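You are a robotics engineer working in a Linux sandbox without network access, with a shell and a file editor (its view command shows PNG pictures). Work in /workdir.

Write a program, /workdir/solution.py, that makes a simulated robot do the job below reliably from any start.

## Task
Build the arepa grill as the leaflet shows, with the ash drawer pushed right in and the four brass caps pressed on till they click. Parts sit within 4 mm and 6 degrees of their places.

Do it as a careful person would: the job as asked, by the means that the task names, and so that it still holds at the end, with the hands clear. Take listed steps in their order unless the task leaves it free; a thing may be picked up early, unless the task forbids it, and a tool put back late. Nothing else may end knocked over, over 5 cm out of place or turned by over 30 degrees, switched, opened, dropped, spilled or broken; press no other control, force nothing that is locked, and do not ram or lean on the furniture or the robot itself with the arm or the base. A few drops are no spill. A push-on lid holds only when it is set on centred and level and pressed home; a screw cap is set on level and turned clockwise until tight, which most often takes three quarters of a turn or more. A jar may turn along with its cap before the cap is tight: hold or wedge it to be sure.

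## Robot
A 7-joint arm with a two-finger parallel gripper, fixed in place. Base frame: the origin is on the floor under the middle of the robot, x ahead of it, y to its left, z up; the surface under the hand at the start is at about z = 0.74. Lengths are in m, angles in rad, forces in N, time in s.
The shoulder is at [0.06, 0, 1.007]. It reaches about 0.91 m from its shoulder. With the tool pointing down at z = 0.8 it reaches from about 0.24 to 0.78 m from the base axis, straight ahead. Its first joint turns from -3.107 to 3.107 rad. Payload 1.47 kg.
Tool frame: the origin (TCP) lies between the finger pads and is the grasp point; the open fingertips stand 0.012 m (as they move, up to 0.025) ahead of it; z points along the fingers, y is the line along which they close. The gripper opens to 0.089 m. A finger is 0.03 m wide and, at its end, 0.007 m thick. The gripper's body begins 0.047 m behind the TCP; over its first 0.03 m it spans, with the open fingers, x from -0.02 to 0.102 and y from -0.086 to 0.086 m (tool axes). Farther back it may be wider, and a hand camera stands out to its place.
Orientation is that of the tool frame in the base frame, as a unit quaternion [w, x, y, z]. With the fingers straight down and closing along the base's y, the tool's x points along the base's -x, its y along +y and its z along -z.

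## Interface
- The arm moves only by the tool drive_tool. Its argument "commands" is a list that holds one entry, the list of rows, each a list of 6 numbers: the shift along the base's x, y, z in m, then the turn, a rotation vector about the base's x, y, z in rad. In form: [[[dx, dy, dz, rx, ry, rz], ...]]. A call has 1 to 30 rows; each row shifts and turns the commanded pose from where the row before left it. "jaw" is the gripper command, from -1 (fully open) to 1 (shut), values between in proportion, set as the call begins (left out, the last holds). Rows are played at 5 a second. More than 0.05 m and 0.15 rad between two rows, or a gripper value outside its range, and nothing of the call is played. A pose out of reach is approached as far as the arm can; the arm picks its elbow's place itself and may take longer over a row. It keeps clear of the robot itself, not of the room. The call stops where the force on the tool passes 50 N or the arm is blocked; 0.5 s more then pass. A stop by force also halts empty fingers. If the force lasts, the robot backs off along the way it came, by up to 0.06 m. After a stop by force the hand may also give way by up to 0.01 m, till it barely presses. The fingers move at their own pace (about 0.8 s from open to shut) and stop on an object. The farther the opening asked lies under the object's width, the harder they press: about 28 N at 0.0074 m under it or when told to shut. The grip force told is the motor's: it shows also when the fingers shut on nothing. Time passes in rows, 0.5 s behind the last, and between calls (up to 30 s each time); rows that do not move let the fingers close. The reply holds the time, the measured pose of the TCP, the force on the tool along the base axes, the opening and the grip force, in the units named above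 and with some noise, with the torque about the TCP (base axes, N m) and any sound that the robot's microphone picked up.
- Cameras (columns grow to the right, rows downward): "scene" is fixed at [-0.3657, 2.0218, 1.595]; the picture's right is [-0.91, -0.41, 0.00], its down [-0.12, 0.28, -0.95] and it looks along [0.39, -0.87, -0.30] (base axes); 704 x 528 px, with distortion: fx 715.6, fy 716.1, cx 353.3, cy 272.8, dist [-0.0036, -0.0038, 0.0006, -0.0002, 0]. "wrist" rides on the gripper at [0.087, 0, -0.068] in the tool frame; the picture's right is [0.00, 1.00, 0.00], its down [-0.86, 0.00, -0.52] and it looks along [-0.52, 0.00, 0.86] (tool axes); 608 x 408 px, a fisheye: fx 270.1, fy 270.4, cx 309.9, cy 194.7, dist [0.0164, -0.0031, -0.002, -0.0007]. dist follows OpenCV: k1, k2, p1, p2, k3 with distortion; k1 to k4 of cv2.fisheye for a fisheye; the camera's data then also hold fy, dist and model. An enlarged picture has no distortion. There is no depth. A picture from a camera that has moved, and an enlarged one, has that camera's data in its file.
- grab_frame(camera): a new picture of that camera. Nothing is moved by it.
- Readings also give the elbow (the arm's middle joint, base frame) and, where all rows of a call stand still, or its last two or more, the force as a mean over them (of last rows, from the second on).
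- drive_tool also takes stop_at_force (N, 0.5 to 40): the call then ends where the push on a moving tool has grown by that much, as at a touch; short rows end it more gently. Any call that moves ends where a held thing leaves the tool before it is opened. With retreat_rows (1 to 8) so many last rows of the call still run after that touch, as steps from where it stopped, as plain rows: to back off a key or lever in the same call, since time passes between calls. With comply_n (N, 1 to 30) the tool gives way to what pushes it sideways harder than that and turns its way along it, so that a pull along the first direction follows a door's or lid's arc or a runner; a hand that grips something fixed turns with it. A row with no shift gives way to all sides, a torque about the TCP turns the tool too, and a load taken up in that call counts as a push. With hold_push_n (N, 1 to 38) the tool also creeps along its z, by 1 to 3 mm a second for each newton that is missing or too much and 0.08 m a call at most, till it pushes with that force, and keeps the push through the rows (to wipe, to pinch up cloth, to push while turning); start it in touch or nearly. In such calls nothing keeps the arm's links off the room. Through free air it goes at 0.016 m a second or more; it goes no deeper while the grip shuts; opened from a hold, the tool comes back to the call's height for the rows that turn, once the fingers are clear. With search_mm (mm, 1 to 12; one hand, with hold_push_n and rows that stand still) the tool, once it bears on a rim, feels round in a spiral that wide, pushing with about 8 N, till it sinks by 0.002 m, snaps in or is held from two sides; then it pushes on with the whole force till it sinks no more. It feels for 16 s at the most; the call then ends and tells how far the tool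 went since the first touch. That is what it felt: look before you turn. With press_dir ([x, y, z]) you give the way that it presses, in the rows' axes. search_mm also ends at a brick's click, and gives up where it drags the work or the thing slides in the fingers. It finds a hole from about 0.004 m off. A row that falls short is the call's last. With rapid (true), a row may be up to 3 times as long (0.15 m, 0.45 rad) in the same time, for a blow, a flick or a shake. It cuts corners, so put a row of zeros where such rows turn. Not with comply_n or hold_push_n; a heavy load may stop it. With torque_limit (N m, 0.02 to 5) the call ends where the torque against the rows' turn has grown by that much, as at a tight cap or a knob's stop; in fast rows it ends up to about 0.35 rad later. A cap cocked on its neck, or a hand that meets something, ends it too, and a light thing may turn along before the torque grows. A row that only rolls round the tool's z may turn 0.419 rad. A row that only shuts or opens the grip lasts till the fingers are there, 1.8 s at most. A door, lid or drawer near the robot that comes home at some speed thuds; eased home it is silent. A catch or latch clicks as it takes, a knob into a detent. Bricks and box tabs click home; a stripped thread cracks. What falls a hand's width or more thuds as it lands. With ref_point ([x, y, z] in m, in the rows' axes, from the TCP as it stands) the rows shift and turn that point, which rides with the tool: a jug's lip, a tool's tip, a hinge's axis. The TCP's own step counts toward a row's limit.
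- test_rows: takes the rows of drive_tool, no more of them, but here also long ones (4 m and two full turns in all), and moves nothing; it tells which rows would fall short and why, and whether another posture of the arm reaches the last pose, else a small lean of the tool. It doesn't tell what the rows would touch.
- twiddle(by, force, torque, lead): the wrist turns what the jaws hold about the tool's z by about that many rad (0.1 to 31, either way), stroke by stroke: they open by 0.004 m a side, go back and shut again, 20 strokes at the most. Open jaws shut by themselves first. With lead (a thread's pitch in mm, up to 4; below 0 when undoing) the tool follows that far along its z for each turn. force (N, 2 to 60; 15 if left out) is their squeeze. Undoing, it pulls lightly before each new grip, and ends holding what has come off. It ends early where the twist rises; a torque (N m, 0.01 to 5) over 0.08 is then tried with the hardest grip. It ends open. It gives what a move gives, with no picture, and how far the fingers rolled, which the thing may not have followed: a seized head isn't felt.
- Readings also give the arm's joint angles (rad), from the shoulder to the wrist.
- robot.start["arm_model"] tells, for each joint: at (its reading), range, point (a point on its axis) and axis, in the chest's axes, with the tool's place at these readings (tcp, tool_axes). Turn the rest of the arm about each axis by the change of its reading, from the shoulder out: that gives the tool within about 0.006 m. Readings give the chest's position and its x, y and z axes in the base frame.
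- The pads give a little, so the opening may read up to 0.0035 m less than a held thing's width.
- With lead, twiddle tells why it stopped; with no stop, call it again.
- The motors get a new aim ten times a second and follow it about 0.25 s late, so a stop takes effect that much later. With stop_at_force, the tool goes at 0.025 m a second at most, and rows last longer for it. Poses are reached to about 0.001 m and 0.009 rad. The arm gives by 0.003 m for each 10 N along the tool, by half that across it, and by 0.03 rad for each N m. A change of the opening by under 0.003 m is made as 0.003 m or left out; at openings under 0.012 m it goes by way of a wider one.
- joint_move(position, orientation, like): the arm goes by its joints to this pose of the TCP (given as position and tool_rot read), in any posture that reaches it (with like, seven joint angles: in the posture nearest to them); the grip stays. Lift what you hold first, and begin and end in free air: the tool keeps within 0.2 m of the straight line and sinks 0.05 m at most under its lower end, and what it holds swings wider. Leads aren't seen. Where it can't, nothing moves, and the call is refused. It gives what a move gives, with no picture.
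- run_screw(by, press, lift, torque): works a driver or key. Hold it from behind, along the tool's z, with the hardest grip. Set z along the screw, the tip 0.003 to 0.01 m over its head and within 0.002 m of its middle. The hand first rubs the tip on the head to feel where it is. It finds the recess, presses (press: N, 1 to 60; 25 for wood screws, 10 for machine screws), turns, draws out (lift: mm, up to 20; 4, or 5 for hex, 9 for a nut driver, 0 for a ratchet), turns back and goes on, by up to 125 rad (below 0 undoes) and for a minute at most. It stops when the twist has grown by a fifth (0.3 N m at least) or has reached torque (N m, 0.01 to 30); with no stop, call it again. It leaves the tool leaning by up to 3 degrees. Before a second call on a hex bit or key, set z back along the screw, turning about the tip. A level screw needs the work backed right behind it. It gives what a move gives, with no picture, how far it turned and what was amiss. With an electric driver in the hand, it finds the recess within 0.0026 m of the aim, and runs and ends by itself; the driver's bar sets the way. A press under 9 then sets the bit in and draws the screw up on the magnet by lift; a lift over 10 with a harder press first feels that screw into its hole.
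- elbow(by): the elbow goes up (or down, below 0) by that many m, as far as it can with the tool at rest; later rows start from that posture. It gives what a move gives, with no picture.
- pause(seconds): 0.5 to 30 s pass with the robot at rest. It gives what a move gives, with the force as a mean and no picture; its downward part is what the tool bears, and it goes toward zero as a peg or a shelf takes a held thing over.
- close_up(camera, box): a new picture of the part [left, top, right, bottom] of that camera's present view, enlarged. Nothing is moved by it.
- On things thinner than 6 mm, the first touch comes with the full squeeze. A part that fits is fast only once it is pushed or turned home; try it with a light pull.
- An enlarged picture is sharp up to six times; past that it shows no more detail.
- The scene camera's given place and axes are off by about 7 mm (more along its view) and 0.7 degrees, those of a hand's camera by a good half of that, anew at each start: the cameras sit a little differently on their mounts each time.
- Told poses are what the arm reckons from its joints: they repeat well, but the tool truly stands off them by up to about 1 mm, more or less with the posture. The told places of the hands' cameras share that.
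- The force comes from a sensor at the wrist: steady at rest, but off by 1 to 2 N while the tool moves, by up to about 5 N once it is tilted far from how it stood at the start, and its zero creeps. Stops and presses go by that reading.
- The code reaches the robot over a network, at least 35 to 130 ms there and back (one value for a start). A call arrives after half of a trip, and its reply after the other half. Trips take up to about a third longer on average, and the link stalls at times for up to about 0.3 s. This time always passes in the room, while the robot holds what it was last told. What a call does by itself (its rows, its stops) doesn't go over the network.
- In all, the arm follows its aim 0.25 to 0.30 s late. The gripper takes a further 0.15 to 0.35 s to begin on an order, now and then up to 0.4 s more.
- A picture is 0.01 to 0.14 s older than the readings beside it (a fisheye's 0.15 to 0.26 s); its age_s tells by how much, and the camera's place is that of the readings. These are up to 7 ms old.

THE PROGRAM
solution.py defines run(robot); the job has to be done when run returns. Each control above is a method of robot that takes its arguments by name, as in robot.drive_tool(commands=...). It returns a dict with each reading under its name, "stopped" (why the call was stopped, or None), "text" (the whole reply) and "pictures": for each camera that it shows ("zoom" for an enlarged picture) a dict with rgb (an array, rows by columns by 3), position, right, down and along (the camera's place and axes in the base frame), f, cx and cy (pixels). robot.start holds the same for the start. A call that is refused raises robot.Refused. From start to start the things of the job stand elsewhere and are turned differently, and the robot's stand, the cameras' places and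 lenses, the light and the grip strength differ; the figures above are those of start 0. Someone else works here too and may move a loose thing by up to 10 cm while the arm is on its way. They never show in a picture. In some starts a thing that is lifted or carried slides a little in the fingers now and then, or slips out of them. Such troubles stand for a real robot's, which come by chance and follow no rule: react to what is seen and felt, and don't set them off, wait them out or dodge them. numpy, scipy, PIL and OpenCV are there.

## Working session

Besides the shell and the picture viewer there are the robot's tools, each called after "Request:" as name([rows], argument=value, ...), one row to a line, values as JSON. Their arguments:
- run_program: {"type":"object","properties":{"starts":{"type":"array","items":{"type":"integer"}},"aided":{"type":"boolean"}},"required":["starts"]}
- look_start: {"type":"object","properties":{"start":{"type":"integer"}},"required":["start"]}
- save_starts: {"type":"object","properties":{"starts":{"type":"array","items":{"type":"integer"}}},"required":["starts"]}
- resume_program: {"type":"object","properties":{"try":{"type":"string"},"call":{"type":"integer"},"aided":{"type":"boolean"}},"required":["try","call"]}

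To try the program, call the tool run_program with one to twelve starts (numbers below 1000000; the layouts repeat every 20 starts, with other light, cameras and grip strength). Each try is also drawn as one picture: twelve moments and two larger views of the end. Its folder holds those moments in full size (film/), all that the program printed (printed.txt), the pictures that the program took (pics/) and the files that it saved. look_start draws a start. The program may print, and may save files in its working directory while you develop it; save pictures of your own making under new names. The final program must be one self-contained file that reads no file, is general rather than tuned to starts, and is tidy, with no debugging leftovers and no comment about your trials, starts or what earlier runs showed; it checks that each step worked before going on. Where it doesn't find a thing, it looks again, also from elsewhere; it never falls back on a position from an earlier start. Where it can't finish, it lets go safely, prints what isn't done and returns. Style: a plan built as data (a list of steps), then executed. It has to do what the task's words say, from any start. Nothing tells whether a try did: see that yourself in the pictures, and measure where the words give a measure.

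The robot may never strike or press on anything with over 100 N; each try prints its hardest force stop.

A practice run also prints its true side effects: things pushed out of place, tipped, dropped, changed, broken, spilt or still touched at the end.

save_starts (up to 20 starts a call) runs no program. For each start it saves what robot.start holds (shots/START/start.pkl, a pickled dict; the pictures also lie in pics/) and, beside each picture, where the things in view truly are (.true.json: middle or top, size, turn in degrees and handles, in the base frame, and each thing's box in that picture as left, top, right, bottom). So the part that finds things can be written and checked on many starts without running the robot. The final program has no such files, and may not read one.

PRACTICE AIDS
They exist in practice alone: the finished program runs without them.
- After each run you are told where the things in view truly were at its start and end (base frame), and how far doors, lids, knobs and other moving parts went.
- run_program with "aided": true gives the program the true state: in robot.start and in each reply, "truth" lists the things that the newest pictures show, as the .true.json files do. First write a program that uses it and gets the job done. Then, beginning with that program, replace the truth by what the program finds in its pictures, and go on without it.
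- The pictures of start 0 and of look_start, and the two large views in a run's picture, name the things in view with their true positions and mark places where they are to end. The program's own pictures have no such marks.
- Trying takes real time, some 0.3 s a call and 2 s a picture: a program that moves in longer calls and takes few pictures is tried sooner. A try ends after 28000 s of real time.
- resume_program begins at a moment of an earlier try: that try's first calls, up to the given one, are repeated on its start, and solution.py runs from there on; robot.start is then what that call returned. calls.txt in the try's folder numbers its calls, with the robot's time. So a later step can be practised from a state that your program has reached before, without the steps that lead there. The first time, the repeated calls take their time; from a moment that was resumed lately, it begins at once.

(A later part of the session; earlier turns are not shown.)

```bash
cd /workdir && cat src/45_scene.py
```

```text
# ------------------------------------------------------------------------------- what is known

class Thing:
    """A part or a fixture. Its pose is kept relative to what carries it, if anything does."""

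    def __init__(self, name, pose, carrier=None):
        self.name, self.shape, self.carrier = name, SHAPES[name], carrier
        self.pose, self.failed_grips, self.least_support = pose, Counter(), SEEN

    @property
    def pose(self):
        return self.local if self.carrier is None else self.carrier.pose @ self.local

    @pose.setter
    def pose(self, pose):
        self.local = pose if self.carrier is None else inv(self.carrier.pose) @ pose

    def hand_over(self, carrier):
        pose, self.carrier = self.pose, carrier
        self.pose = pose

    def corners(self):
        return apply(self.pose, self.shape.corners)

    def middle(self):
        return apply(self.pose, self.shape.middle)


class Scene:
    """The things of the job, the bench's top, and the clutter, whose outline the hand gives a berth."""

    def __init__(self, height):
        self.height, self.things, self.berth = height, [], 10 * MM
        self.to_edge = self.to_clutter = np.ones(GRID.shape[:2])

    def named(self, *names):
        return [thing for thing in self.things if thing.name in names]

    def group(self, thing):
        """A thing and all that it carries."""
        return [other for other in self.things if thing in (other, other.carrier)]

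    def group_shape(self, thing):
        return loaded_shape(thing.name, [(other.name, other.local) for other in self.things if other.carrier is thing])

    def solids(self, without=()):
        return [(thing.shape, thing.pose) for thing in self.things if thing not in without]

    def cover(self, things):
        return np.any([np.zeros(GRID.shape[:2], bool)] + [footprint(t.shape, t.pose) for t in things], axis=0)

    def clutter_heights(self):
        return np.clip(0.08 - 2 * self.to_clutter, 0.08, 0.22)

    def relief(self, without):
        """How high above the bench things stand in each cell."""
        heights = np.where(self.to_clutter < 0, self.clutter_heights(), 0).astype(np.float32)
        for shape, pose in self.solids(without):
            for solid in (apply(pose, solid) for solid in shape.solids):
                under = filled(heights.shape, cell_of(solid))
                heights[under] = np.maximum(heights[under], solid[:, 2].max() - self.height)
        return heights

    def gaps(self, points, solids):
        """About how far each point is from the solids and the bench."""
        gaps = points[:, 2] - self.height
        for shape, pose in solids:
            local = apply(inv(pose), points)
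            near = np.flatnonzero(shape.beside(local, 20 * MM))
            gaps[near] = np.minimum(gaps[near], shape.distance(local[near]))
        return gaps

    def room(self, tool, opening, solids):
        """How much room the hand has to spare among the solids, the clutter and the bench."""
        points, needed = arm_points(tool, opening)
        aside = values_at(self.to_clutter, points) - self.berth
        over = points[:, 2] - self.height - values_at(self.clutter_heights(), points)
        return (np.minimum(self.gaps(points, solids), np.maximum(aside, over)) - needed).min()


# ---------------------------------------------------------------------------------------- grips

# pose: the tool's pose in the part. entry: the same as the fingers go in and out.
Grip = namedtuple("Grip", "cost pose entry width opening")


def grips(point, yaws, width, opening, leans=(0,), cost=0.0):
    """Grips with the fingertips at a point of a part; millimetres and degrees."""
    poses = [(lean, hand(np.array(point) * MM, yaw * DEG, lean * DEG) @ shift(z=-fingertip(width * MM)))
             for yaw in yaws for lean in leans]
    return [Grip(cost + abs(lean) / 30, pose, pose, width * MM, opening * MM) for lean, pose in poses]


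def lying_grips(rest, points, yaws, turns, depths, width, steepest=55):
    """Grips that reach so deep past points of a part that lies in a rest, shifted aside to clear the ground.
    The first points and depths are the best."""
    found, leans = [], [lean * DEG for lean in (0, 20, -20, 35, -35, 45, -45, 55, -55) if abs(lean) <= steepest]
    for point, depth, yaw, lean in itertools.product(points, depths, yaws, leans):
        tip = hand(apply(rest, np.multiply(point, MM)), yaw * DEG, lean) @ shift(z=depth * MM)
        lacking = 15 * MM * abs(np.sin(lean)) + 1.2 * MM - tip[2, 3]
        pose = inv(rest) @ tip @ shift(x=lacking / np.sin(lean) if lacking > 0 else 0, z=-fingertip(width * MM))
        cost = 5 + abs(lean) + points.index(point) / 3 + 2 * depths.index(depth)
        for turned, spare in itertools.product([turn(z=angle * DEG) @ pose for angle in turns], (20, 9)):
            found.append(Grip(cost - spare / 10, turned, turned, width * MM, (width + spare) * MM))
    return found


def face_grips():
    """Grips on the faces of a panel. Those that lean along the panel reach a little farther."""
    return [grip for yaw, (lean, depth) in itertools.product((0, 180), ((0, 32), (25, 24), (45, 15)))
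            for grip in grips((25 * np.sin(lean * DEG) * np.cos(yaw * DEG), 0, PANEL_TOP - depth), [yaw], 3, 26, [lean])]


def tooth_grips():
    """Grips on the middle tooth of a side panel. They can lean across the panel, and so reach farthest."""
    return [grip for lean in (15, 25, 35)
            for grip in grips((0, 0, NOTCH_FLOOR + 1 + 1.5 * np.tan(lean * DEG)), (90, 270), 19, 23, [lean], 1.5)]


def wall_grips():
    """Grips on the drawer's walls; they do to carry it, but not to slide it in."""
    walls = [((0, DRAWER_BACK - 1.3), 0, 1.0), ((0, DRAWER_FRONT + 1.3), 0, 1.0), ((73.5, 14), 90, 0.8), ((-73.5, 14), 90, 0.8)]
    found = []
    for (middle, along, length), side, lean, offset in itertools.product(walls, (0, 180), (0, 20, 35, 48), (0, 20, 42)):
        yaw = (along + side) * DEG
        x, y = np.array(middle) + (12 - offset * length) * np.array([np.cos(yaw), np.sin(yaw)])
        found += grips((x, y, 4.5 + 15 * np.sin(lean * DEG)), [along + side], 2.6, 26, [lean], 0.5 + offset / 25)
    return found


def rib_grips(sense):
    """Grips on the ribs of the base. A pinch does to slide it (sense 0) but not to turn it; for that the
    fingers stay apart, and bear on the rib from either side like a spanner."""
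    found = []
    for middle, along, width in (((0, STOP_Y), 0, 5), ((RAIL_X, 0), 90, 7.2), ((-RAIL_X, 0), 90, 7.2)):
        for yaw, offset in itertools.product((along, along + 180), [0] if sense else range(-40, 41, 20)):
            point = apply(flat(*middle, PLATE_TOP + 2, along * DEG), [offset, 0, 0])
            if sense:
                bearing_on, loose = grips(point, (yaw + 62 * sense, yaw + 48 * sense), 70, 70)
                found.append(bearing_on._replace(entry=loose.pose))
            else:
                found += grips(point, [yaw], width, 26)
    return found


# grips: those with which the part can be put in its place. turns: the yaws that leave it looking the
# same. mouth: how far above its seat it meets the grill. play: how far above its seat it may be let
# go. lift: how far it is drawn out of its packing.
Kind = namedtuple("Kind", "grips turns mouth play lift")
QUARTERS, HALVES, TWELFTHS = range(0, 360, 90), (0, 180), range(0, 360, 30)
KINDS = {
    "post": Kind(grips((0, 0, 78), QUARTERS, 22, 42)
                 + lying_grips(RESTS["post"][0], [(0, 0, z) for z in (72, 95, 52, 35)], HALVES, QUARTERS, (7, -1.5), 22),
                 QUARTERS, 20 * MM, 9 * MM, 25 * MM),
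    "side panel": Kind(face_grips() + tooth_grips(), HALVES, 95 * MM, 12 * MM, 25 * MM),
    "end panel": Kind(face_grips(), HALVES, 95 * MM, 12 * MM, 25 * MM),
    "drawer": Kind(grips((0, KNOB_Y - 5, 7.5), [-90], 30, 50, (-18,)), [0], 10 * MM, 25 * MM, 10 * MM),
    "grate": Kind(grips((0, 0, 22), (90, 270), 11.4, 40, (0, 20)), HALVES, 67 * MM, 12 * MM, 10 * MM),
    "bar": Kind(grips((0, 0, -4.5), (90, 270), 9.8, 18, (0, 18))
                + lying_grips(RESTS["bar"][0], [(0, y, 0) for y in (0, 25, -25, 45, -45)], [90], HALVES, [4.5], 9.8, 35),
                HALVES, 10 * MM, 5.5 * MM, 15 * MM),
    "cap": Kind(grips((0, 0, 3), TWELFTHS, 28, 48), TWELFTHS, 8 * MM, 6.5 * MM, 10 * MM),
}
CARRYING_GRIPS = {name: kind.grips for name, kind in KINDS.items()} | {
    "drawer": KINDS["drawer"].grips + wall_grips(),
    "cap": (KINDS["cap"].grips + lying_grips(RESTS["cap"][0], [(0, 0, 9)], [0], TWELFTHS, [3.5], 28, 35)
            + [grip for rest in RESTS["cap"][1:] for grip in lying_grips(rest, [(0, 0, 6)], HALVES, TWELFTHS, [4.5], 28)])}
BACK_OFF = shift(z=-58 * MM)


def usable(scene, opening, tool, solids, rise):
    """Whether the hand can come to a pose, work there, and rise from it."""
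    return (all(within_reach(pose) for pose in (tool, tool @ BACK_OFF, shift(z=rise) @ tool))
            and all(scene.room(tool @ shift(z=-back * MM), opening, solids) > 0 for back in (0, 28, 58)))


def serves(scene, part, grip, pose, rise):
    """Whether a grip can be used on a part that is so posed."""
    return usable(scene, grip.opening, pose @ grip.pose, [*scene.solids(without=[part]), (part.shape, pose)], rise)


def choose_grip(scene, part, choices, goals, start=None):
    """The best grip that serves where the part is and at one of the goals, with that goal; or None."""
    kind, start = KINDS[part.name], part.pose if start is None else start
    poses = np.reshape([grip.pose for grip in choices], (-1, 1, 4, 4))
    taking, leaving = start @ poses, np.array(goals) @ poses
    bend = -15 * DEG if "panel" in part.name else 12 * DEG
    strain = 3 * np.maximum(25 * DEG - np.minimum(wrist_bend(taking), wrist_bend(leaving)), 0)

    def cost(pair):
        grip, rolls = choices[pair[0]], abs(wrist_roll(taking[pair[0], 0])) + abs(wrist_roll(leaving[tuple(pair)]))
        return grip.cost + 0.3 * rolls + strain[tuple(pair)] + 100 * goals[pair[1]][2, 3] + part.failed_grips[id(grip)]

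    @lru_cache(maxsize=None)
    def can_take(number):
        return serves(scene, part, choices[number], start, kind.lift)

    for i, j in sorted(np.argwhere(handy(taking, bend) & handy(leaving, bend)), key=cost):
        if can_take(i) and serves(scene, part, choices[i], goals[j], kind.mouth + 20 * MM):
            return choices[i], goals[j]
    return None


# ------------------------------------------------------------------------- room on the bench

COARSE = GRID[::2, ::2]


def lattice(x, y, spacing=12):
    """Points that fill a rectangle, given as for box()."""
    (x0, y0, _), (x1, y1, _) = box(x, y, 0)[[0, -1]]
    xs, ys = (np.linspace(a, b, int((b - a) / spacing) + 2) for a, b in ((x0, x1), (y0, y1)))
    return MM * np.array([(x, y, 0) for x in xs for y in ys])


def least_under(field, points, yaws):
    """For each yaw and each coarse cell: the field's least value under the points, laid there."""
    field, result = field[::2, ::2].astype(np.float32), []
    for yaw in yaws:
        cells = np.rint(apply(turn(z=yaw), points)[:, :2] / (2 * CELL)).astype(int)
        kernel = np.zeros([2 * np.abs(cells).max() + 1] * 2, np.uint8)
        kernel[tuple((cells + len(kernel) // 2).T)] = 1
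        result.append(cv2.erode(field, kernel))
    return np.array(result)


def free_spots(scene, part, rest, kept_free):
    """Poses in which a part can lie in a rest on the bench with room round it, the nearest first."""
    others = [thing for thing in scene.things if thing is not part]
    field = np.minimum.reduce([distance_from(scene.cover(others)), distance_from(kept_free) + 15 * MM,
                               scene.to_clutter - 15 * MM, scene.to_edge + 10 * MM])
    size = apply(rest, part.shape.corners).max(axis=0) / MM
    yaws = yaw_of(part.pose @ inv(rest)) + np.array([0] if abs(size[0] - size[1]) < 1 else TWELFTHS) * DEG
    room = least_under(field, lattice(*size[:2]), yaws)[:, ::4, ::4]
    places = COARSE[::4, ::4]
    out = np.linalg.norm(places - SHOULDER[:2], axis=2)
    cost = (np.linalg.norm(places - part.middle()[:2], axis=2) + 0.05 * np.abs(wrap(yaws - yaws[0]))[:, None, None]
            + 10 * np.maximum(45 * MM - room, 0) + 3 * np.maximum(out - 0.58, 0))
    spots = np.argwhere((room > 10 * MM) & (out > 0.28) & (out < 0.78))
    spots = spots[np.argsort(cost[tuple(spots.T)])[:400]]
    return [flat(*places[i, j], scene.height, yaws[k]) @ rest for k, i, j in spots]


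Move = namedtuple("Move", "grip release spot")


def moves_to(scene, part, start, spots):
    """The moves by which a part can be taken from a pose, and let go in, or just over, each of the spots."""
    kind = KINDS[part.name]
    choices = [grip for grip in CARRYING_GRIPS[part.name] if handy(start @ grip.pose) and serves(scene, part, grip, start, kind.lift)]
    for spot in spots:
        goals = [shift(z=drop * MM) @ spot @ turn(z=angle * DEG) for drop in (0, 6, 12) for angle in kind.turns]
        choice = choose_grip(scene, part, choices, goals, start)
        if choice:
            yield Move(*choice, spot)


def first_move(scene, part, kept_free, suits):
    """The first of the moves that bring a part to lie handily in a free spot that suits; or None."""
    spots = [free_spots(scene, part, rest, kept_free) for rest in RESTS[part.name]]
    good = list(itertools.islice(filter(suits, spots[0]), 120))
    for move in moves_to(scene, part, part.pose, good):
        return move
    staging = [move for some in spots for move in itertools.islice(moves_to(scene, part, part.pose, some[::5]), 8)]
    return next((move for move in staging if any(moves_to(scene, part, move.spot, good[::5]))), staging[0] if staging else None)


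def shoves(scene, part):
    """The poses between which the shut fingers can push a part out of a tight place; to the roomiest place first."""
    others, skin = scene.solids(without=[part]), apply(part.pose, part.shape.skin(part.shape.radius / 8))
    low, middle, options = skin[:, 2].min(), part.middle(), []
    room = np.minimum(distance_from(scene.relief([part]) > low - scene.height + 12 * MM), scene.to_edge - 40 * MM)
    for yaw in np.arange(0, 360, 15) * DEG:
        for run in np.arange(10, 160, 10) * MM:
            moved = apply(shift(run * np.cos(yaw), run * np.sin(yaw), 5 * MM), skin)
            if scene.gaps(moved, others).min() < -3 * MM or values_at(scene.to_clutter, moved).min() < 0:
                break
            if run > 25 * MM:
                options.append((0.1 * run - np.minimum(values_at(room, moved), 60 * MM).mean(), yaw, run))
    blocked = set()
    for _, yaw, run in sorted(options):
        along = flat(*middle[:2], 0, yaw)
        behind = apply(inv(along), skin)[:, 0].min() - 22 * MM
        for height, lean, side in itertools.product((low + 3 * MM, middle[2]), (0, 25, 45), QUARTERS):
            tool = along @ hand((behind, 0, height + 15 * MM * np.sin(lean * DEG)), side * DEG, lean * DEG) @ shift(z=-fingertip(0))
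            way = [shift(*done * along[:3, 0]) @ tool for done in np.linspace(0, run + 12 * MM, 8)]
            if (yaw, height, lean, side) not in blocked and handy(tool) and usable(scene, 0, tool, scene.solids(), 0):
                if all(usable(scene, 0, pose, others, 0) for pose in way):
                    yield tool, way[-1]
            else:
                blocked.add((yaw, height, lean, side))


def over_bare_bench(scene, start, end, without):
    """The corners of a way between two places that leads as little as may be over other things or near the edge."""
    places = GRID[::6, ::6]
    out = np.linalg.norm(places - SHOULDER[:2], axis=2)
    clear = np.minimum(distance_from(scene.relief(without) > 20 * MM), scene.to_edge - 50 * MM)[::6, ::6]
    toll = (1 + 6 * np.clip(1 - clear / 0.05, 0, 2) + 30 * ((out < 0.27) | (out > 0.74))).ravel()
    one, other = cKDTree(places.reshape(-1, 2)).query_pairs(14 * CELL, output_type="ndarray").T
    places = places.reshape(-1, 2)
    lengths = np.linalg.norm(places[one] - places[other], axis=1) * (toll[one] + toll[other])
    first, last = (np.linalg.norm(places - place[:2], axis=1).argmin() for place in (start, end))
    graph = sparse.csr_matrix((lengths, (one, other)), shape=(len(places),) * 2)
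    path, onward = [first], csgraph.dijkstra(graph, directed=False, indices=last, return_predecessors=True)[1]
    while onward[path[-1]] >= 0:
        path.append(onward[path[-1]])
    return cv2.approxPolyDP(places[path].astype(np.float32), 15 * MM, False)[:, 0]


BASE_AREA = lattice(125, 90)
LANE_AREA = lattice(78, (-245, -90))
DRAWER_SEAT = part_pose(0, STOP_Y - 2.5 - DRAWER_BACK, PLATE_TOP)
DRAWER_RUN = 145 * MM


def workable(base, spare=0):
    """Whether the arm reaches all of the grill, and can slide the drawer in, with the base so posed."""
    knob = base @ DRAWER_SEAT @ KINDS["drawer"].grips[0].pose
    entry = base @ shift(y=-DRAWER_RUN, z=0.06) @ DRAWER_SEAT @ KINDS["drawer"].grips[0].pose
    corners = apply(base, box(SOCKET_X, SOCKET_Y, (240, 240))[::2] * MM)
    return (max(abs(wrist_roll(knob)), abs(wrist_roll(entry))) < (160 - 10 * spare) * DEG
            and 0.17 + 0.02 * spare < stretch(entry) < 0.6
            and all(stretch(hand(corner, 0)) < 0.62 - 0.02 * spare for corner in corners))


SENSES = (None, 0, 1, -1)


def shortest_ways(allowed, toll, start):
    """The cost of the way from start to each allowed (yaw, x, y) cell, and the node before each node.

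    Each cell has a node for each of the SENSES: let go, being slid, being turned left, or right."""
    count = len(toll)
    nodes, cells = np.full(allowed.shape, -1, np.int32), np.arange(count, dtype=np.int32)
    nodes[allowed] = cells
    ends = np.tile(cells[:, None], (len(SENSES), 1, 10))
    lengths = np.full(ends.shape, 0.1)
    for layer, sense in list(enumerate(SENSES))[1:]:
        ends[0, :, layer] += layer * count
        for link, move in enumerate(itertools.product([sense], (-1, 0, 1), (-1, 0, 1))):
            end = np.roll(nodes, np.negative(move), axis=(0, 1, 2))[allowed]
            end = np.where(end < 0, cells, end)
            ends[layer, :, link] = layer * count + end
            lengths[layer, :, link] = np.linalg.norm(np.multiply(move, (8, 5, 5))) * MM * toll[end]
    graph = sparse.csr_matrix((lengths.ravel(), ends.ravel(), np.arange(0, ends.size + 1, 10, dtype=np.int32)))
    way, before = csgraph.dijkstra(graph, indices=nodes[start], return_predecessors=True)
    return way[:count], before


def base_route(scene, reluctance):
    """The legs, each a sense and a list of poses, by which the base is brought to where it can be built
    up with the drawer's lane free.

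    The route keeps off what is fixed. Caps and the grate are gone round where that is cheap. The base
    stays where it is unless another place is better by the reluctance."""
    base = scene.named("base")[0]
    about = [thing for thing in scene.things if thing not in scene.group(base)]
    yaws = yaw_of(base.pose) + np.arange(0, 360, 5) * DEG
    fixed = scene.cover([thing for thing in about if thing.name not in ("cap", "grate")])
    fixed = np.minimum(distance_from(fixed), scene.to_clutter - 10 * MM)
    grate = distance_from(scene.cover([thing for thing in about if thing.name == "grate"]))
    room, inland = least_under(fixed, BASE_AREA, yaws), scene.to_edge[::2, ::2]
    start = (0, *np.rint((base.pose[:2, 3] - COARSE[0, 0]) / (2 * CELL)).astype(int))
    allowed = ((room > min(room[start], 3 * MM) - 3 * MM) & (inland > min(0.09, inland[start[1:]] - 5 * MM))
               & (np.linalg.norm(COARSE - base.pose[:2, 3], axis=2) < 0.22))
    k, i, j = np.nonzero(allowed)
    places, angles = COARSE[i, j] - COARSE[start[1:]] + base.pose[:2, 3], yaws[k]

    def lack(field, area, wanted):
        return np.clip(1 - least_under(field, area, yaws)[allowed] / wanted, 0, 1) ** 2

    def caps_near(area, wanted):
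        count = 0
        for cap in (thing for thing in about if thing.name == "cap"):
            local = ((cap.pose[:2, 3] - places) @ [1, 1j]) * np.exp(-1j * angles)
            local = np.column_stack([local.real, local.imag])
            gap = np.linalg.norm(local - np.clip(local, area[0, :2], area[-1, :2]), axis=1)
            count = count + np.clip((wanted - gap) / (12 * MM) + 1, 0, 1)
        return count

    toll = (1 + 25 * np.clip(1 - room[allowed] / 0.02, 0, 1.5) ** 2 + 6 * caps_near(BASE_AREA, 0.022)
            + 8 * lack(grate, BASE_AREA, 0.02))
    way, before = shortest_ways(allowed, toll, start)
    unfit = (6 * lack(fixed, BASE_AREA, 0.025) + 12 * lack(fixed, LANE_AREA, 0.025)
             + 8 * lack(scene.to_clutter, BASE_AREA, 0.04) + 6 * lack(scene.to_edge, BASE_AREA, 0.015)
             + 0.5 * (caps_near(BASE_AREA, 0.056) + caps_near(LANE_AREA, 0.022))
             + lack(grate, BASE_AREA, 0.02) + lack(grate, LANE_AREA, 0.02) + reluctance * (way > 0))
    goals = np.flatnonzero((np.abs(wrap(angles + 90 * DEG)) < 70 * DEG) & np.isfinite(way))
    for node in goals[np.argsort((way + unfit)[goals])]:
        if workable(flat(*places[node], scene.height, angles[node]), spare=way[node] > 0):
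            path, legs = [node], []
            while before[path[0]] >= 0:
                path.insert(0, before[path[0]])
            for sense, leg in itertools.groupby(path, lambda node: SENSES[node // len(way)]):
                cells = np.array(list(leg)) % len(way)
                steps = np.pad(np.column_stack([places[cells], np.unwrap(angles[cells])]), ((2, 2), (0, 0)), mode="edge")
                steps = ndimage.gaussian_filter1d(steps, 1.2, axis=0)
                legs.append((sense, [flat(x, y, scene.height, yaw) for x, y, yaw in steps]))
            return legs[1::2]
    raise Trouble("there is no room to build the grill")


def working_area(route):
    """The cells that the base sweeps along some poses, and those that the hand needs round the last."""
    def area(pose, points):
        return filled(GRID.shape[:2], cell_of(apply(pose, points)))

    swept = grown(np.any([area(pose, BASE_AREA) for pose in route], axis=0) | area(route[-1], LANE_AREA), 12 * MM)
    return swept, grown(area(route[-1], BASE_AREA), 40 * MM)
```

```bash
cd /workdir && sed -n 1,330p src/50_job.py
```

```text
# -------------------------------------------------------------------------------------- the job

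BENCH_HEIGHT = 0.74
CRUISE = 0.165
DRAWER_PUSH = grips((0, -93.3, 5), [-90], 0, 0, (-18,))[0].pose


def spreads(*rows):
    """Expected shifts (millimetres) and turns (degrees) of a thing: the usual ones, then wider ones."""
    return np.array(rows) * np.repeat([MM, DEG], 3)


FROM_ABOVE = spreads([7, 7, 0, 0, 0, 3.5], [16, 16, 0, 0, 0, 8])
UNDERFOOT = spreads([2.5, 2.5, 0, 0, 0, 1.2], [8, 8, 0, 0, 0, 4])
LYING = spreads([4, 4, 1, 0, 0, 2], [12, 12, 1, 0, 0, 6])
STANDING = spreads([3, 3, 0.7, 1.2, 0.7, 1.5], [5, 5, 3, 3, 2, 3])
CRADLED = spreads([0.8, 1.5, 0.3, 0, 0, 0.3], [2, 3, 1, 0.5, 0, 1])
IN_HAND = spreads([1.2, 0.7, 1, 0.7, 0.6, 0.7], [4, 0.7, 4, 1, 3, 1], [9, 0.7, 9, 1, 9, 1])
AT_REST = {"post": STANDING, "side panel": STANDING, "end panel": STANDING, "bar": CRADLED,
           "drawer": LYING, "grate": LYING, "cap": LYING * [1, 1, 1, 0, 0, 0]}
SEARCH_PLACES = np.array(list(itertools.product((0.42, 0.68), (-0.5, -0.25, 0, 0.25, 0.5))))


def lies_in(pose, seat):
    distance, angle = apart(pose, seat)
    return distance < 4 * MM and angle < 5 * DEG


def between_rails(pose):
    """Whether the drawer, so posed in the base, can be pushed the rest of its way."""
    aside, out, above = np.abs(pose - DRAWER_SEAT)[:3, 3]
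    return aside < 8 * MM and out < DRAWER_RUN - 10 * MM and above < 12 * MM and apart(pose, DRAWER_SEAT)[1] < 10 * DEG


class Builder:
    """Carries out the steps of the plan."""

    def __init__(self, robot):
        self.arm, self.scene = Arm(robot), Scene(BENCH_HEIGHT)
        self.base, self.fitted = None, []
        # The part that is being dealt with, its grip, where it was and what carried it, and its seat in the base.
        self.part = self.held_by = self.taken_from = self.taken_off = self.seat = None
        self.astray = False

    # ------------------------------------------------------------------------------ getting about

    def raised(self, tool, clearance=CRUISE):
        """The pose, lifted till the hand is so far above the bench."""
        lowest = arm_points(tool, self.arm.opening)[0][:, 2].min()
        return pulled_in(shift(z=max(self.scene.height + clearance - lowest, 0)) @ tool)

    def detour(self, goal):
        """Poses by which a small held part goes round other things, among which it would be hard to get at if it fell."""
        held, direct = self.held, self.arm.poses_through([goal], 0.5)
        if not held or held.shape.radius > 70 * MM:
            return []
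        grasp = held.local @ shift(*held.shape.middle)
        corners = over_bare_bench(self.scene, held.middle(), (goal @ grasp)[:3, 3], without=[held])
        run, low = np.cumsum(np.linalg.norm(np.diff(corners, axis=0), axis=1)), min(self.arm.aim[2, 3], goal[2, 3])
        tools = [direct[round(part / run[-1] * (len(direct) - 1))] for part in run[:-1]]
        return [shift(*corner - (tool @ grasp)[:2, 3], low - tool[2, 3]) @ tool for corner, tool in zip(corners[1:], tools)]

    def crossing(self, goal):
        """Poses that lead from above the tool to above a goal. The empty hand goes over the whole kit; a
        part is carried no higher than the things on its way demand."""
        arm, scene, held = self.arm, self.scene, self.held
        poses = np.array([pulled_in(pose) for pose in arm.poses_through([*self.detour(goal), goal], 0.6 if held else 0.9)])
        floor = np.maximum(cv2.dilate(scene.relief(without=[held]), disc(20 * MM)) + 20 * MM, 0 if held else CRUISE)
        load = apply(held.local, held.shape.skin(8 * MM)) if held else np.zeros((0, 3))
        ways = [np.vstack([arm_points(pose, arm.opening)[0], apply(pose, load)]) for pose in poses]
        lacking = np.array([(scene.height + values_at(floor, way) - way[:, 2]).max() for way in ways])
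        lacking[[0, -1]] = np.maximum(lacking[[0, -1]], 0)
        least = poses[:, 2, 3] + lacking
        arch = np.minimum(np.maximum.accumulate(least), np.maximum.accumulate(least[::-1])[::-1])
        count = np.arange(len(arch))
        poses[:, 2, 3] = (arch - 25 * MM * np.maximum(np.abs(count - count[:, None]) - 1, 0)).max(axis=1)
        return [pulled_in(pose) for pose in poses]

    def travel(self, goal, opening=None):
        """Rises, crosses the bench, and comes down to a pose."""
        arm = self.arm
        if arm.cramped or arm.twisted and not self.held:
            self.unfold()
        if self.held:
            opening = None
            arm.lift_elbow()
        if opening is not None and abs(opening - arm.opening) > 2 * MM:
            arm.move(self.raised(arm.aim))
        arm.move(*self.crossing(goal), goal, pace=0.9 if self.held else 1.0, opening=opening)

    def unfold(self):
        """Rises well clear of the bench, bit by bit if a joint is at its end, and gives the arm its plainest posture."""
        arm = self.arm
        for _ in range(30):
            with suppress(OutOfReach):
                arm.move(self.raised(arm.aim), self.raised(arm.aim, 0.34 if self.held else 0.28))
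                out = bearing(arm.pose)
                return arm.unfold(hand(apply(flat(*SHOULDER[:2], self.scene.height, out), [0.44, 0, 0.35]), out))
            arm.lift_elbow()
        raise Trouble("the arm cannot rise")

    def vantage(self, pose, height):
        """A pose from which the camera looks down on a place; the more steeply, the farther out it is."""
        out = bearing(pose)
        lean = np.interp(np.linalg.norm(pose[:2, 3] - SHOULDER[:2]), [0.33, 0.5], [0, CAMERA_SLANT])
        spot = apply(flat(*pose[:2, 3], self.scene.height, out), [-0.02 - 0.09 * lean, 0, height])
        return self.raised(hand(spot, out, lean))

    def three_sides(self, place):
        """Poses from which the camera looks down on a place from three sides."""
        out = np.linalg.norm(place[:2] - SHOULDER[:2])
        middle = flat(*SHOULDER[:2], 0, bearing(shift(*place))) @ shift(x=np.clip(out, 0.47, 0.7))
        return [self.vantage(middle @ shift(*offset), 0.24) for offset in ((0, 0.11), (-0.1 if out > 0.6 else 0.1, 0), (0, -0.11))]

    def standpoint(self, part, tool):
        """Where to look at a part from, with the fingers drawn back to this pose: a panel is hard to judge edge-on."""
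        sides = [shift(z=12 * MM) @ tool @ shift(y=y) for y in (-40 * MM, 40 * MM)]
        return min(sides, key=lambda side: abs(stretch(side) - 0.4)) if "panel" in part.name else tool

    # ------------------------------------------------------------------------------------ looking

    def sight(self, thing, view, choices, pivot=None):
        """Fits a thing, with all that it carries, to a view; tells how surely it is there, if at all."""
        shape, others = self.scene.group_shape(thing), self.scene.solids(without=self.scene.group(thing))
        best = Fit(thing.pose, 0.0, 0)
        for spread in choices:
            if best.support < PLAINLY_SEEN or thing is self.held:
                found = fit(shape, thing.pose, [view], spread, others, pivot)
                best = found if found.support > best.support + 0.07 else best
        if best.support > thing.least_support:
            thing.pose = best.pose
            return best.support
        return 0.0

    def close_up(self, thing, margin=8):
        return self.arm.look_at(np.vstack([other.corners() for other in self.scene.group(thing)]), margin)

    def sight_part(self, part):
        """Whether a part is seen from here, about where it should be."""
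        if part.carrier is None:
            return self.sight(part, self.close_up(part), LYING, level_axes(part.shape, part.pose))
        return self.sight(part, self.close_up(part), AT_REST[part.name])

    def glance(self, thing, turns=(0,)):
        """Whether a thing lies on the bench about where it was, after one of the turns, as seen from here."""
        view, last, found = self.close_up(thing, 14), thing.pose, []
        for angle in turns:
            thing.pose = last @ turn(z=angle * DEG)
            found.append((self.sight(thing, view, FROM_ABOVE, level_axes(thing.shape, thing.pose)), thing.pose))
        support, thing.pose = max(found, key=lambda pair: pair[0])
        return support > 0

    def inspect(self, thing, turns=(0,)):
        """The same, as seen from right above it."""
        self.travel(self.vantage(thing.pose, 0.26 if thing is self.base and self.fitted else 0.22), FULL_OPENING)
        return self.glance(thing, turns)

    def tour(self, stations, look):
        """The views that look gives at each of the stations, from the nearer end on."""
        views, nearer_last = [], apart(self.arm.pose, stations[-1])[0] < apart(self.arm.pose, stations[0])[0]
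        for station in stations[::-1] if nearer_last else stations:
            self.travel(station, FULL_OPENING)
            views.append(look())
        return views

    def scan(self):
        """Views of the whole bench from above."""
        stations = [hand((0.52, y, self.scene.height + 0.37), 0, CAMERA_SLANT) for y in np.linspace(0.44, -0.44, 5)]
        return self.tour(stations, self.arm.look)

    def locate(self, thing, turns=(0,)):
        """Finds a thing on the bench: where it was, else round about, else anywhere."""
        last, others = thing.pose, self.scene.solids(without=self.scene.group(thing))
        if self.inspect(thing, turns):
            return
        if thing.name in RESTS:
            return self.hunt(thing)
        for look_round in (lambda: [self.arm.look()], self.scan):
            found = Bench(look_round(), self.scene.height).find(thing.name, self.scene.group_shape(thing), others)
            for thing.pose in sorted(found[:4], key=lambda pose: apart(pose, last)[0] > 0.15)[:3]:
                if self.inspect(thing, LOOKALIKES.get(thing.name, [0])):
                    return
        thing.pose = last
        raise Trouble(f"the {thing.name} was not found")

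    def hunt(self, part, guesses=()):
        """Finds a part that has fallen or been moved, however it lies: round where it was, else farther off."""
        finder, last = Finder(self.scene, part), part.middle()[:2]
        farther = [place for place in SEARCH_PLACES if values_at(self.scene.to_edge, place) > -50 * MM]
        for place in last, *sorted(farther, key=lambda place: np.linalg.norm(place - last)):
            finds = finder.likeliest(self.tour(self.three_sides(place), self.arm.look), place, [part.pose, *guesses])
            if finds:
                middle = apply(finds[0].pose, part.shape.middle)
                views = self.tour(self.three_sides(middle), lambda: self.arm.look_at(middle + (part.shape.radius + 0.02) * box(1, 1, 0)))
                support, pose = finder.surest(finds, views)
                if support > (0.37 if place is last else 0.55):
                    part.carrier, part.local, part.least_support = None, pose, min(SEEN, support - 0.15)
                    return
        raise Trouble(f"the {part.name} was not found")

    def look_round_base(self):
        """Makes sure of where the base is, and of the loose parts near it."""
        self.locate(self.base)
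        near = [part for part in self.scene.named("grate", "cap", "drawer")
                if part.carrier is None and apart(part.pose, self.base.pose)[0] < 0.3]
        for part in [part for part in near if not self.glance(part)]:
            self.locate(part)

    def calibrate(self):
        """Learns how the camera sits on the hand, and, by touch, how high the bench is."""
        arm, base, views = self.arm, self.base, []
        out = bearing(base.pose)
        for yaw, lean in ((-90 * DEG, 0), (0, 0), (90 * DEG, 0), (0, CAMERA_SLANT)):
            spot = apply(flat(*base.pose[:3, 3], out + yaw), [-0.02 - 0.04 * lean, 0, 0.22 - 0.05 * lean])
            self.travel(pulled_in(hand(spot, out + yaw, lean)), FULL_OPENING)
            views.append(self.close_up(base, 14))
        _, base.pose, support = fit_mount(views, base.shape, base.pose)
        if support < SEEN:
            raise Trouble("the base is not where it was")
        touch = hand(apply(base.pose, [0, 0, PLATE_TOP * MM + fingertip(0)]), out)
        self.travel(shift(z=15 * MM) @ touch, 0.0)
        untouched = arm.feel(shift(z=-7 * MM) @ touch, 4, stride=1.5 * MM)
        error = arm.pose[2, 3] - touch[2, 3]
        arm.move(shift(z=40 * MM) @ touch)
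        if untouched or abs(error) > 6 * MM:
            raise Trouble("the base was not felt where it was seen")
        self.scene.height += error
        arm.mount_error, base.pose, _ = fit_mount(views, base.shape, shift(z=error) @ base.pose)

    def survey(self):
        """Finds all the parts, and what else is on the bench."""
        scene = self.scene = Scene(self.scene.height)

        def add(name):
            for pose in bench.find(name, loaded_shape(name, PACKED.get(name, ())), scene.solids()):
                thing = Thing(name, pose)
                scene.things += [thing, *(Thing(part, pose @ place, thing) for part, place in PACKED.get(name, ()))]
                return thing
            raise Trouble(f"the {name} was not found")

        views = self.scan()
        bench = Bench(views, scene.height)
        self.base = add("base")
        self.calibrate()
        for view in views:
            view.pose = view.told @ self.arm.mount_error
        bench = Bench(views, scene.height)
        found = [add(name) for name in ("rack", "grate", "drawer", "holder")]
        caps = bench.caps(scene.solids())[:4]
        if len(caps) < 4:
            raise Trouble("not all the caps were found")
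        scene.things += [Thing("cap", pose) for pose in caps]
        top, clutter = bench.top_and_clutter(scene.solids())
        scene.to_edge, scene.to_clutter = distance_from(~top), distance_from(clutter)
        for thing in *found, self.base:
            self.locate(thing, LOOKALIKES.get(thing.name, [0]))

    # ------------------------------------------------------------------------ taking and leaving

    def reach_in(self, tool):
        """Brings the open fingers from just behind a pose to it."""
        self.arm.settle(tool @ BACK_OFF)
        if not self.arm.feel(tool, 8):
            self.arm.move(tool @ BACK_OFF, pace=0.4)
            raise Trouble("the fingers met something")

    def pinch(self, grip):
        self.arm.grip(0)
        if not 0.4 * grip.width < self.arm.opening or abs(self.arm.opening - grip.width) > 4 * MM:
            self.open_and_leave(grip)
            raise Trouble("the fingers did not close on the part")

    def open_and_leave(self, grip):
        self.arm.grip(min(max(grip.opening, self.arm.opening + 4 * MM), FULL_OPENING))
        self.arm.move(pulled_in(self.arm.aim @ BACK_OFF), pace=0.4)

    @property
    def held(self):
        return self.part if self.part and self.part.carrier is self.arm else None

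    @property
    def lost_hold(self):
        return self.held is not None and self.arm.opening < 0.4 * self.held_by.width

    def take(self, part, grip):
        """Picks a part up. A grip that fails is less likely to be chosen again."""
        arm, carrier = self.arm, part.carrier
        self.part, self.held_by, self.taken_from, self.taken_off = part, grip, part.pose, carrier
        part.failed_grips[id(grip)] += 2
        self.travel(self.standpoint(part, part.pose @ grip.pose @ BACK_OFF), grip.opening)
        if not self.sight_part(part):
            if carrier:
                self.locate(carrier)
            self.astray = apart(self.taken_from, part.pose)[0] < 4 * MM
            raise Trouble(f"the {part.name} was not where it had been")
        self.taken_from, self.astray = part.pose, carrier is None
        self.reach_in(part.pose @ grip.pose)
        self.pinch(grip)
        part.carrier, part.local, part.least_support = arm, inv(grip.pose), SEEN
        arm.sounds, self.astray = "", False
        if not arm.feel(shift(z=KINDS[part.name].lift) @ arm.aim, 30) and not self.lost_hold:
            arm.feel(self.holding(self.taken_from), 10)
            self.let_go(carrier)
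            raise Trouble(f"the {part.name} did not come free")
        part.failed_grips[id(grip)] -= 2
        self.check_grip()

    def let_go(self, carrier=None):
        self.held.hand_over(carrier)
        self.open_and_leave(self.held_by)

    def check_grip(self):
        if self.lost_hold:
            raise Trouble(f"the {self.held.name} slipped out of the fingers")

    def holding(self, pose):
        """The tool's pose that gives the held part this pose."""
        return pose @ inv(self.held.local)

    def check_hold(self, view):
        if not self.sight(self.held, view, IN_HAND, pivot=inv(self.held.local)):
            raise Trouble(f"the {self.held.name} is not seen in the fingers")

    def put_down(self, pose, carrier=None):
        """Lowers the held part to a pose, or till it bears on something, and lets go."""
        self.travel(self.holding(shift(z=40 * MM) @ pose))
        self.arm.feel(self.holding(shift(z=-4 * MM) @ pose), 4)
        self.check_grip()
        self.let_go(carrier)
```

```bash
cd /workdir && sed -n 330,640p src/50_job.py
```

```text
        self.let_go(carrier)

    def shift_part(self, part, move):
        """Moves a part to a spot on the bench, and sees how it has come to lie."""
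        turned_over, self.seat = part.pose[2, :3] @ move.release[2, :3] < np.cos(30 * DEG), None
        self.take(part, move.grip)
        self.put_down(move.release)
        part.pose = move.spot
        if turned_over or not self.inspect(part):
            self.astray = True
            self.recover()

    def shove(self, part):
        """Pushes a part that cannot be gripped to where there is more room, and sees how it has come to lie."""
        for start, end in shoves(self.scene, part):
            self.part, self.taken_from, self.seat, self.astray = part, part.pose, None, True
            self.travel(start @ BACK_OFF, 0.0)
            self.reach_in(start)
            self.arm.feel(end, 8)
            part.pose = shift(*self.arm.pose[:3, 3] - start[:3, 3]) @ part.pose
            self.arm.move(shift(*5 * MM * unit(start[:3, 3] - end[:3, 3])) @ self.arm.aim @ BACK_OFF, pace=0.4)
            return self.recover()
        self.scene.berth = max(self.scene.berth - 15 * MM, -20 * MM)
        raise Trouble(f"there is no grip for the {part.name}")

    def recover(self):
        """Puts down a part that is of no use as it is held, and looks for one that has gone astray."""
        part, grip = self.part, self.held_by
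        if self.lost_hold:
            part.hand_over(None)
            self.astray = True
            self.arm.grip(grip.opening)
        elif self.held:
            part.failed_grips[id(grip)] += 2
            if self.seat is None or part.failed_grips[id(grip)] > 2 and "panel" not in part.name:
                spots = [self.taken_from]
                if self.taken_off:
                    spots = free_spots(self.scene, part, RESTS[part.name][-1], working_area([self.base.pose])[1]) + spots
                self.astray = True
                self.put_down(spots[0])
        if self.astray:
            self.hunt(part, [self.taken_from] + ([] if self.seat is None else [self.base.pose @ self.seat]))
            self.astray = False

    # ----------------------------------------------------------------------------------- the base

    def clear_way(self, route):
        """Moves loose parts out of the way of the base, of the drawer, and of the hand."""
        swept, beside = working_area(route)
        for part in self.scene.named("grate", "cap"):
            if part.carrier is None and (self.scene.cover([part]) & (swept | beside if part.name == "cap" else swept)).any():
                move = first_move(self.scene, part, swept | beside, lambda spot: True)
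                if not move:
                    self.shove(part)
                    raise Trouble(f"the {part.name} could not be lifted out of the way")
                self.shift_part(part, move)

    def drag(self, sense, leg):
        """Draws the base along a leg of its route, as far as one grip allows."""
        arm, base, scene = self.arm, self.base, self.scene
        others, way = scene.solids(without=scene.group(base)), unit(leg[-1][:3, 3] - leg[0][:3, 3])

        def merit(grip):
            tools = [pose @ grip.pose for pose in leg]
            free = list(itertools.takewhile(lambda tool: usable(scene, grip.opening, tool, others, 0), tools))
            lever = 0 if sense else np.cross(way, tools[0][:3, 3] - leg[0][:3, 3])[2]
            return len(free) - 20 * abs(lever) - 0.1 * max(abs(wrist_roll(tool)) for tool in tools), grip, free

        options = [merit(grip) for grip in rib_grips(sense) if usable(scene, grip.opening, base.pose @ grip.entry, scene.solids(), 0)]
        _, grip, tools = max(options, key=lambda option: option[0], default=(0, None, []))
        if len(tools) < 3:
            raise Trouble("the base cannot be gripped")
        self.travel(base.pose @ grip.entry @ BACK_OFF, grip.opening)
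        if not self.sight(base, self.close_up(base), UNDERFOOT):
            return
        self.reach_in(base.pose @ grip.entry)
        if not sense:
            self.pinch(grip)
            tools.append(shift(*7 * MM * unit(tools[-1][:3, 3] - tools[-3][:3, 3])) @ tools[-1])
        try:
            pressed = [shift(z=-2 * MM * abs(sense)) @ tool for tool in tools]
            arm.feel(pressed[0], 35)
            for first in range(1, len(pressed), 5):
                some = pressed[first:first + 5]
                rows = [step_between(*pair) / 2 for pair in zip([arm.aim, *some], some) for _ in range(2)]
                if not arm.drive(rows, stop_at_force=35) or sense and abs(arm.torque[2]) < 0.15:
                    break
            else:
                arm.drive([STILL] * 3)
        finally:
            moved = arm.pose @ inv(grip.pose)
            base.pose = flat(*moved[:2, 3], scene.height, yaw_of(moved))
            if sense:
                arm.feel(arm.aim @ inv(grip.pose) @ grip.entry, 15)
            self.open_and_leave(grip)

    def place_base(self):
        """Brings the base to where the arm can work all round it, and clears the drawer's lane."""
        for number in range(1, 13):
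            self.look_round_base()
            legs = base_route(self.scene, reluctance=0.5 * number)
            self.clear_way([self.base.pose, *(pose for _, leg in legs for pose in leg)])
            if not legs:
                return
            self.drag(*legs[0])
        raise Trouble("the base could not be brought into place")

    def clear_lane(self):
        self.look_round_base()
        self.clear_way([self.base.pose])

    # ---------------------------------------------------------------------------- fitting a part

    def at(self, seat, out=0.0, height=0.0):
        """The tool's pose that holds the part so far out of, and above, its seat."""
        return self.holding(self.base.pose @ shift(y=-out, z=height) @ seat)

    def short_of(self, seat):
        """How far the part still is from its seat, along the base's axes."""
        return (inv(self.base.pose) @ self.part.pose)[:3, 3] - seat[:3, 3]

    def line_up(self, seat, out, height):
        """Carries the held part to a pose off its seat, and sights it and the grill there."""
        part, base = self.held, self.base
        self.travel(self.at(seat, out, height))
        around = np.vstack([apply(base.pose @ seat, part.shape.corners), part.corners()])
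        view = self.arm.look_at(np.vstack([around + side for side in box(25, 25, 0) * MM]))
        self.check_hold(view)
        if not self.sight(base, view, UNDERFOOT, pivot=shift(*seat[:3, 3])):
            self.locate(base)
            raise Trouble("the base is not where it was")

    def lower_in(self, seat):
        """Lowers the held part into its seat, and lets go once it is felt to be there."""
        arm, part, mouth = self.arm, self.held, KINDS[self.held.name].mouth
        self.line_up(seat, 0, mouth + 20 * MM)
        arm.settle(self.at(seat, height=mouth + 10 * MM))
        arm.feel(self.at(seat, height=-6 * MM), 10, stride=4 * MM)
        self.check_grip()
        short = self.short_of(seat)[2]
        if short > KINDS[part.name].play:
            arm.feel(shift(z=mouth + 20 * MM - short) @ arm.aim, 30)
            raise Trouble(f"the {part.name} did not go down")
        self.let_go(self.base)
        self.check_place()

    def slide_in(self, seat):
        """Sets the drawer down before the grill, and runs it in between the rails."""
        arm = self.arm
        self.line_up(seat, DRAWER_RUN + 10 * MM, 100 * MM)
        arm.lift_elbow()
        arm.move(self.at(seat, DRAWER_RUN + 10 * MM, 30 * MM), pace=0.7)
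        arm.settle(self.at(seat, DRAWER_RUN, 15 * MM))
        arm.feel(self.at(seat, DRAWER_RUN, 1 * MM), 4)
        arm.feel(self.at(seat, 6 * MM, 1 * MM), 10)
        self.check_grip()
        if -self.short_of(seat)[1] > KINDS["drawer"].play:
            arm.feel(self.at(seat, DRAWER_RUN + 10 * MM, 2 * MM), 30)
            raise Trouble("the drawer did not go in")
        self.let_go(self.base)

    def push(self, contact, way, run, force, done):
        """Pushes with shut fingers, from so far before the pose where they should meet resistance, deeper and
        deeper till done holds for how far before it they are; tells whether it came to that."""
        arm, start = self.arm, shift(*-run * way) @ contact
        if apart(arm.aim, start @ BACK_OFF)[0] > 60 * MM:
            self.travel(start @ BACK_OFF, 0.0)
        arm.move(start @ BACK_OFF, opening=0.0, pace=0.5)
        arm.move(start, pace=0.4)
        for depth in 10 * MM, 20 * MM, 32 * MM:
            arm.feel(shift(*depth * way) @ contact, force, stride=2 * MM)
            home = done((contact[:3, 3] - arm.pose[:3, 3]) @ way)
            if home:
                break
        arm.move(start, start @ BACK_OFF, pace=0.4)
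        return home

    def push_drawer(self):
        run = 25 * MM - self.short_of(self.seat)[1]
        if not self.push(self.base.pose @ self.seat @ DRAWER_PUSH, self.base.pose[:3, 1], run, 10, lambda short: short < 4 * MM):
            self.look_again("did not go right in")
        self.check_place()

    def press_cap(self):
        contact = hand(apply(self.base.pose @ self.seat, [0, 0, CAP_TOP * MM + fingertip(0)]), heading(self.arm.aim))
        if not self.push(contact, np.array([0, 0, -1.0]), 12 * MM, 40, lambda short: "snap" in self.arm.sounds):
            self.look_again("did not click")

    def look_again(self, fault):
        """Reports a fault of the part that is being fitted, and sees to it that the part is looked for."""
        self.astray = True
        self.locate(self.base)
        raise Trouble(f"the {self.part.name} {fault}")

    def spares(self, name):
        """The parts of that name that are still to be fitted: one that is being dealt with, then the nearest."""
        return sorted((part for part in self.scene.named(name) if part not in self.fitted),
                      key=lambda part: (part is not self.part, np.linalg.norm(part.pose[:2, 3] - SHOULDER[:2])))

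    def fetch(self, name, goals):
        """Takes a spare part with a grip that also serves at one of the goals; lays it more handily first, if need be."""
        scene, choices, kept_free = self.scene, KINDS[name].grips, working_area([self.base.pose])[1]
        for _ in range(5):
            for part in self.spares(name):
                choice = choose_grip(scene, part, choices, goals)
                if choice:
                    self.seat = inv(self.base.pose) @ choice[1]
                    return self.take(part, choice[0])
                move = first_move(scene, part, kept_free, lambda spot: choose_grip(scene, part, choices, goals, spot))
                if move:
                    self.shift_part(part, move)
                    break
            else:
                loose = [part for part in self.spares(name) if part.carrier is None]
                if not loose:
                    break
                self.shove(loose[0])
        raise Trouble(f"there is no grip for the {name}")

    def check_place(self):
        """Checks by sight that the part sits in its seat."""
        part = self.part
        part.carrier, part.local = self.base, self.seat
        if self.arm.opening < self.held_by.width:
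            self.arm.grip(self.held_by.opening)
        self.arm.settle(self.standpoint(part, self.arm.aim))
        if not self.sight_part(part) or not lies_in(part.local, self.seat):
            self.look_again("is not seen in its place")
        part.local = self.seat

    def mount(self, name, seat, way, finish):
        """Brings a part to its seat in the given way, unless it has been found there after trouble, and finishes it."""
        seats, found_in = [seat @ turn(z=angle * DEG) for angle in KINDS[name].turns], []
        if not self.held and self.part in self.spares(name):
            pose = inv(self.base.pose) @ self.part.pose
            found_in = [seat for seat in seats if lies_in(pose, seat) or name == "drawer" and between_rails(pose)]
        if found_in:
            self.seat = found_in[0]
        else:
            if not self.held:
                self.fetch(name, [self.base.pose @ seat for seat in seats])
            way(self, self.seat)
        if finish:
            finish(self)
        self.part.carrier, self.part.local = self.base, self.seat
        self.fitted.append(self.part)

    def withdraw(self):
        self.locate(self.base)

    def give_up(self):
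        """Puts back what is held, and takes the hand out of the way."""
        with suppress(Trouble, self.arm.robot.Refused):
            if self.held and not self.lost_hold:
                self.put_down(self.taken_from, self.taken_off)
        with suppress(Trouble, self.arm.robot.Refused):
            self.arm.grip(min(self.arm.opening + 20 * MM, FULL_OPENING))
            self.arm.move(self.raised(self.arm.aim, 0.25), pace=0.5)

    def attempt(self, step):
        """Carries out a step, and tries again after trouble till the same one keeps coming up; tells whether it was done."""
        troubles = Counter()
        while max(troubles.values(), default=0) < 4 and troubles.total() < 12:
            try:
                self.recover()
                step.action(self, *step.arguments)
                return True
            except (Trouble, self.arm.robot.Refused) as trouble:
                print(f"{step.title}: {trouble}")
                troubles[str(trouble)] += 1
        return False


Step = namedtuple("Step", "title action arguments", defaults=[()])
POST_FOOT = SOCKET_TOP - TENON
CORNERS = [(x, y) for y in (SOCKET_Y, -SOCKET_Y) for x in (-SOCKET_X, SOCKET_X)]


def mounting(name, places, way, finish=None):
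    """The steps that fit a part in each of the places."""
    return [Step(f"{name} {number} of {len(places)}", Builder.mount, (name, part_pose(*place), way, finish))
            for number, place in enumerate(places, 1)]


PLAN = [
    Step("unfolding the arm", Builder.unfold),
    Step("finding the parts", Builder.survey),
    Step("base", Builder.place_base),
    *mounting("post", [(x, y, POST_FOOT) for x, y in CORNERS], Builder.lower_in),
    *mounting("side panel", [(0, y, SOCKET_TOP) for y in (SOCKET_Y, -SOCKET_Y)], Builder.lower_in),
    *mounting("end panel", [(x, 0, SOCKET_TOP, 90) for x in (-SOCKET_X, SOCKET_X)], Builder.lower_in),
    Step("clearing the drawer's lane", Builder.clear_lane),
    *mounting("drawer", [(0, STOP_Y - 2.5 - DRAWER_BACK, PLATE_TOP)], Builder.slide_in, Builder.push_drawer),
    *mounting("grate", [(0, 0, SOCKET_TOP + LEDGE_TOP)], Builder.lower_in),
    *mounting("bar", [(x, 0, SOCKET_TOP + NOTCH_FLOOR + 5) for x in NOTCHES], Builder.lower_in),
    *mounting("cap", [(x, y, POST_FOOT + POST_TOP) for x, y in CORNERS], Builder.lower_in, Builder.press_cap),
    Step("withdrawing", Builder.withdraw),
]


def run(robot):
    builder = Builder(robot)
    for number, step in enumerate(PLAN):
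        if not builder.attempt(step):
            builder.give_up()
            print("Not done:", ", ".join(step.title for step in PLAN[number:]))
            return
```

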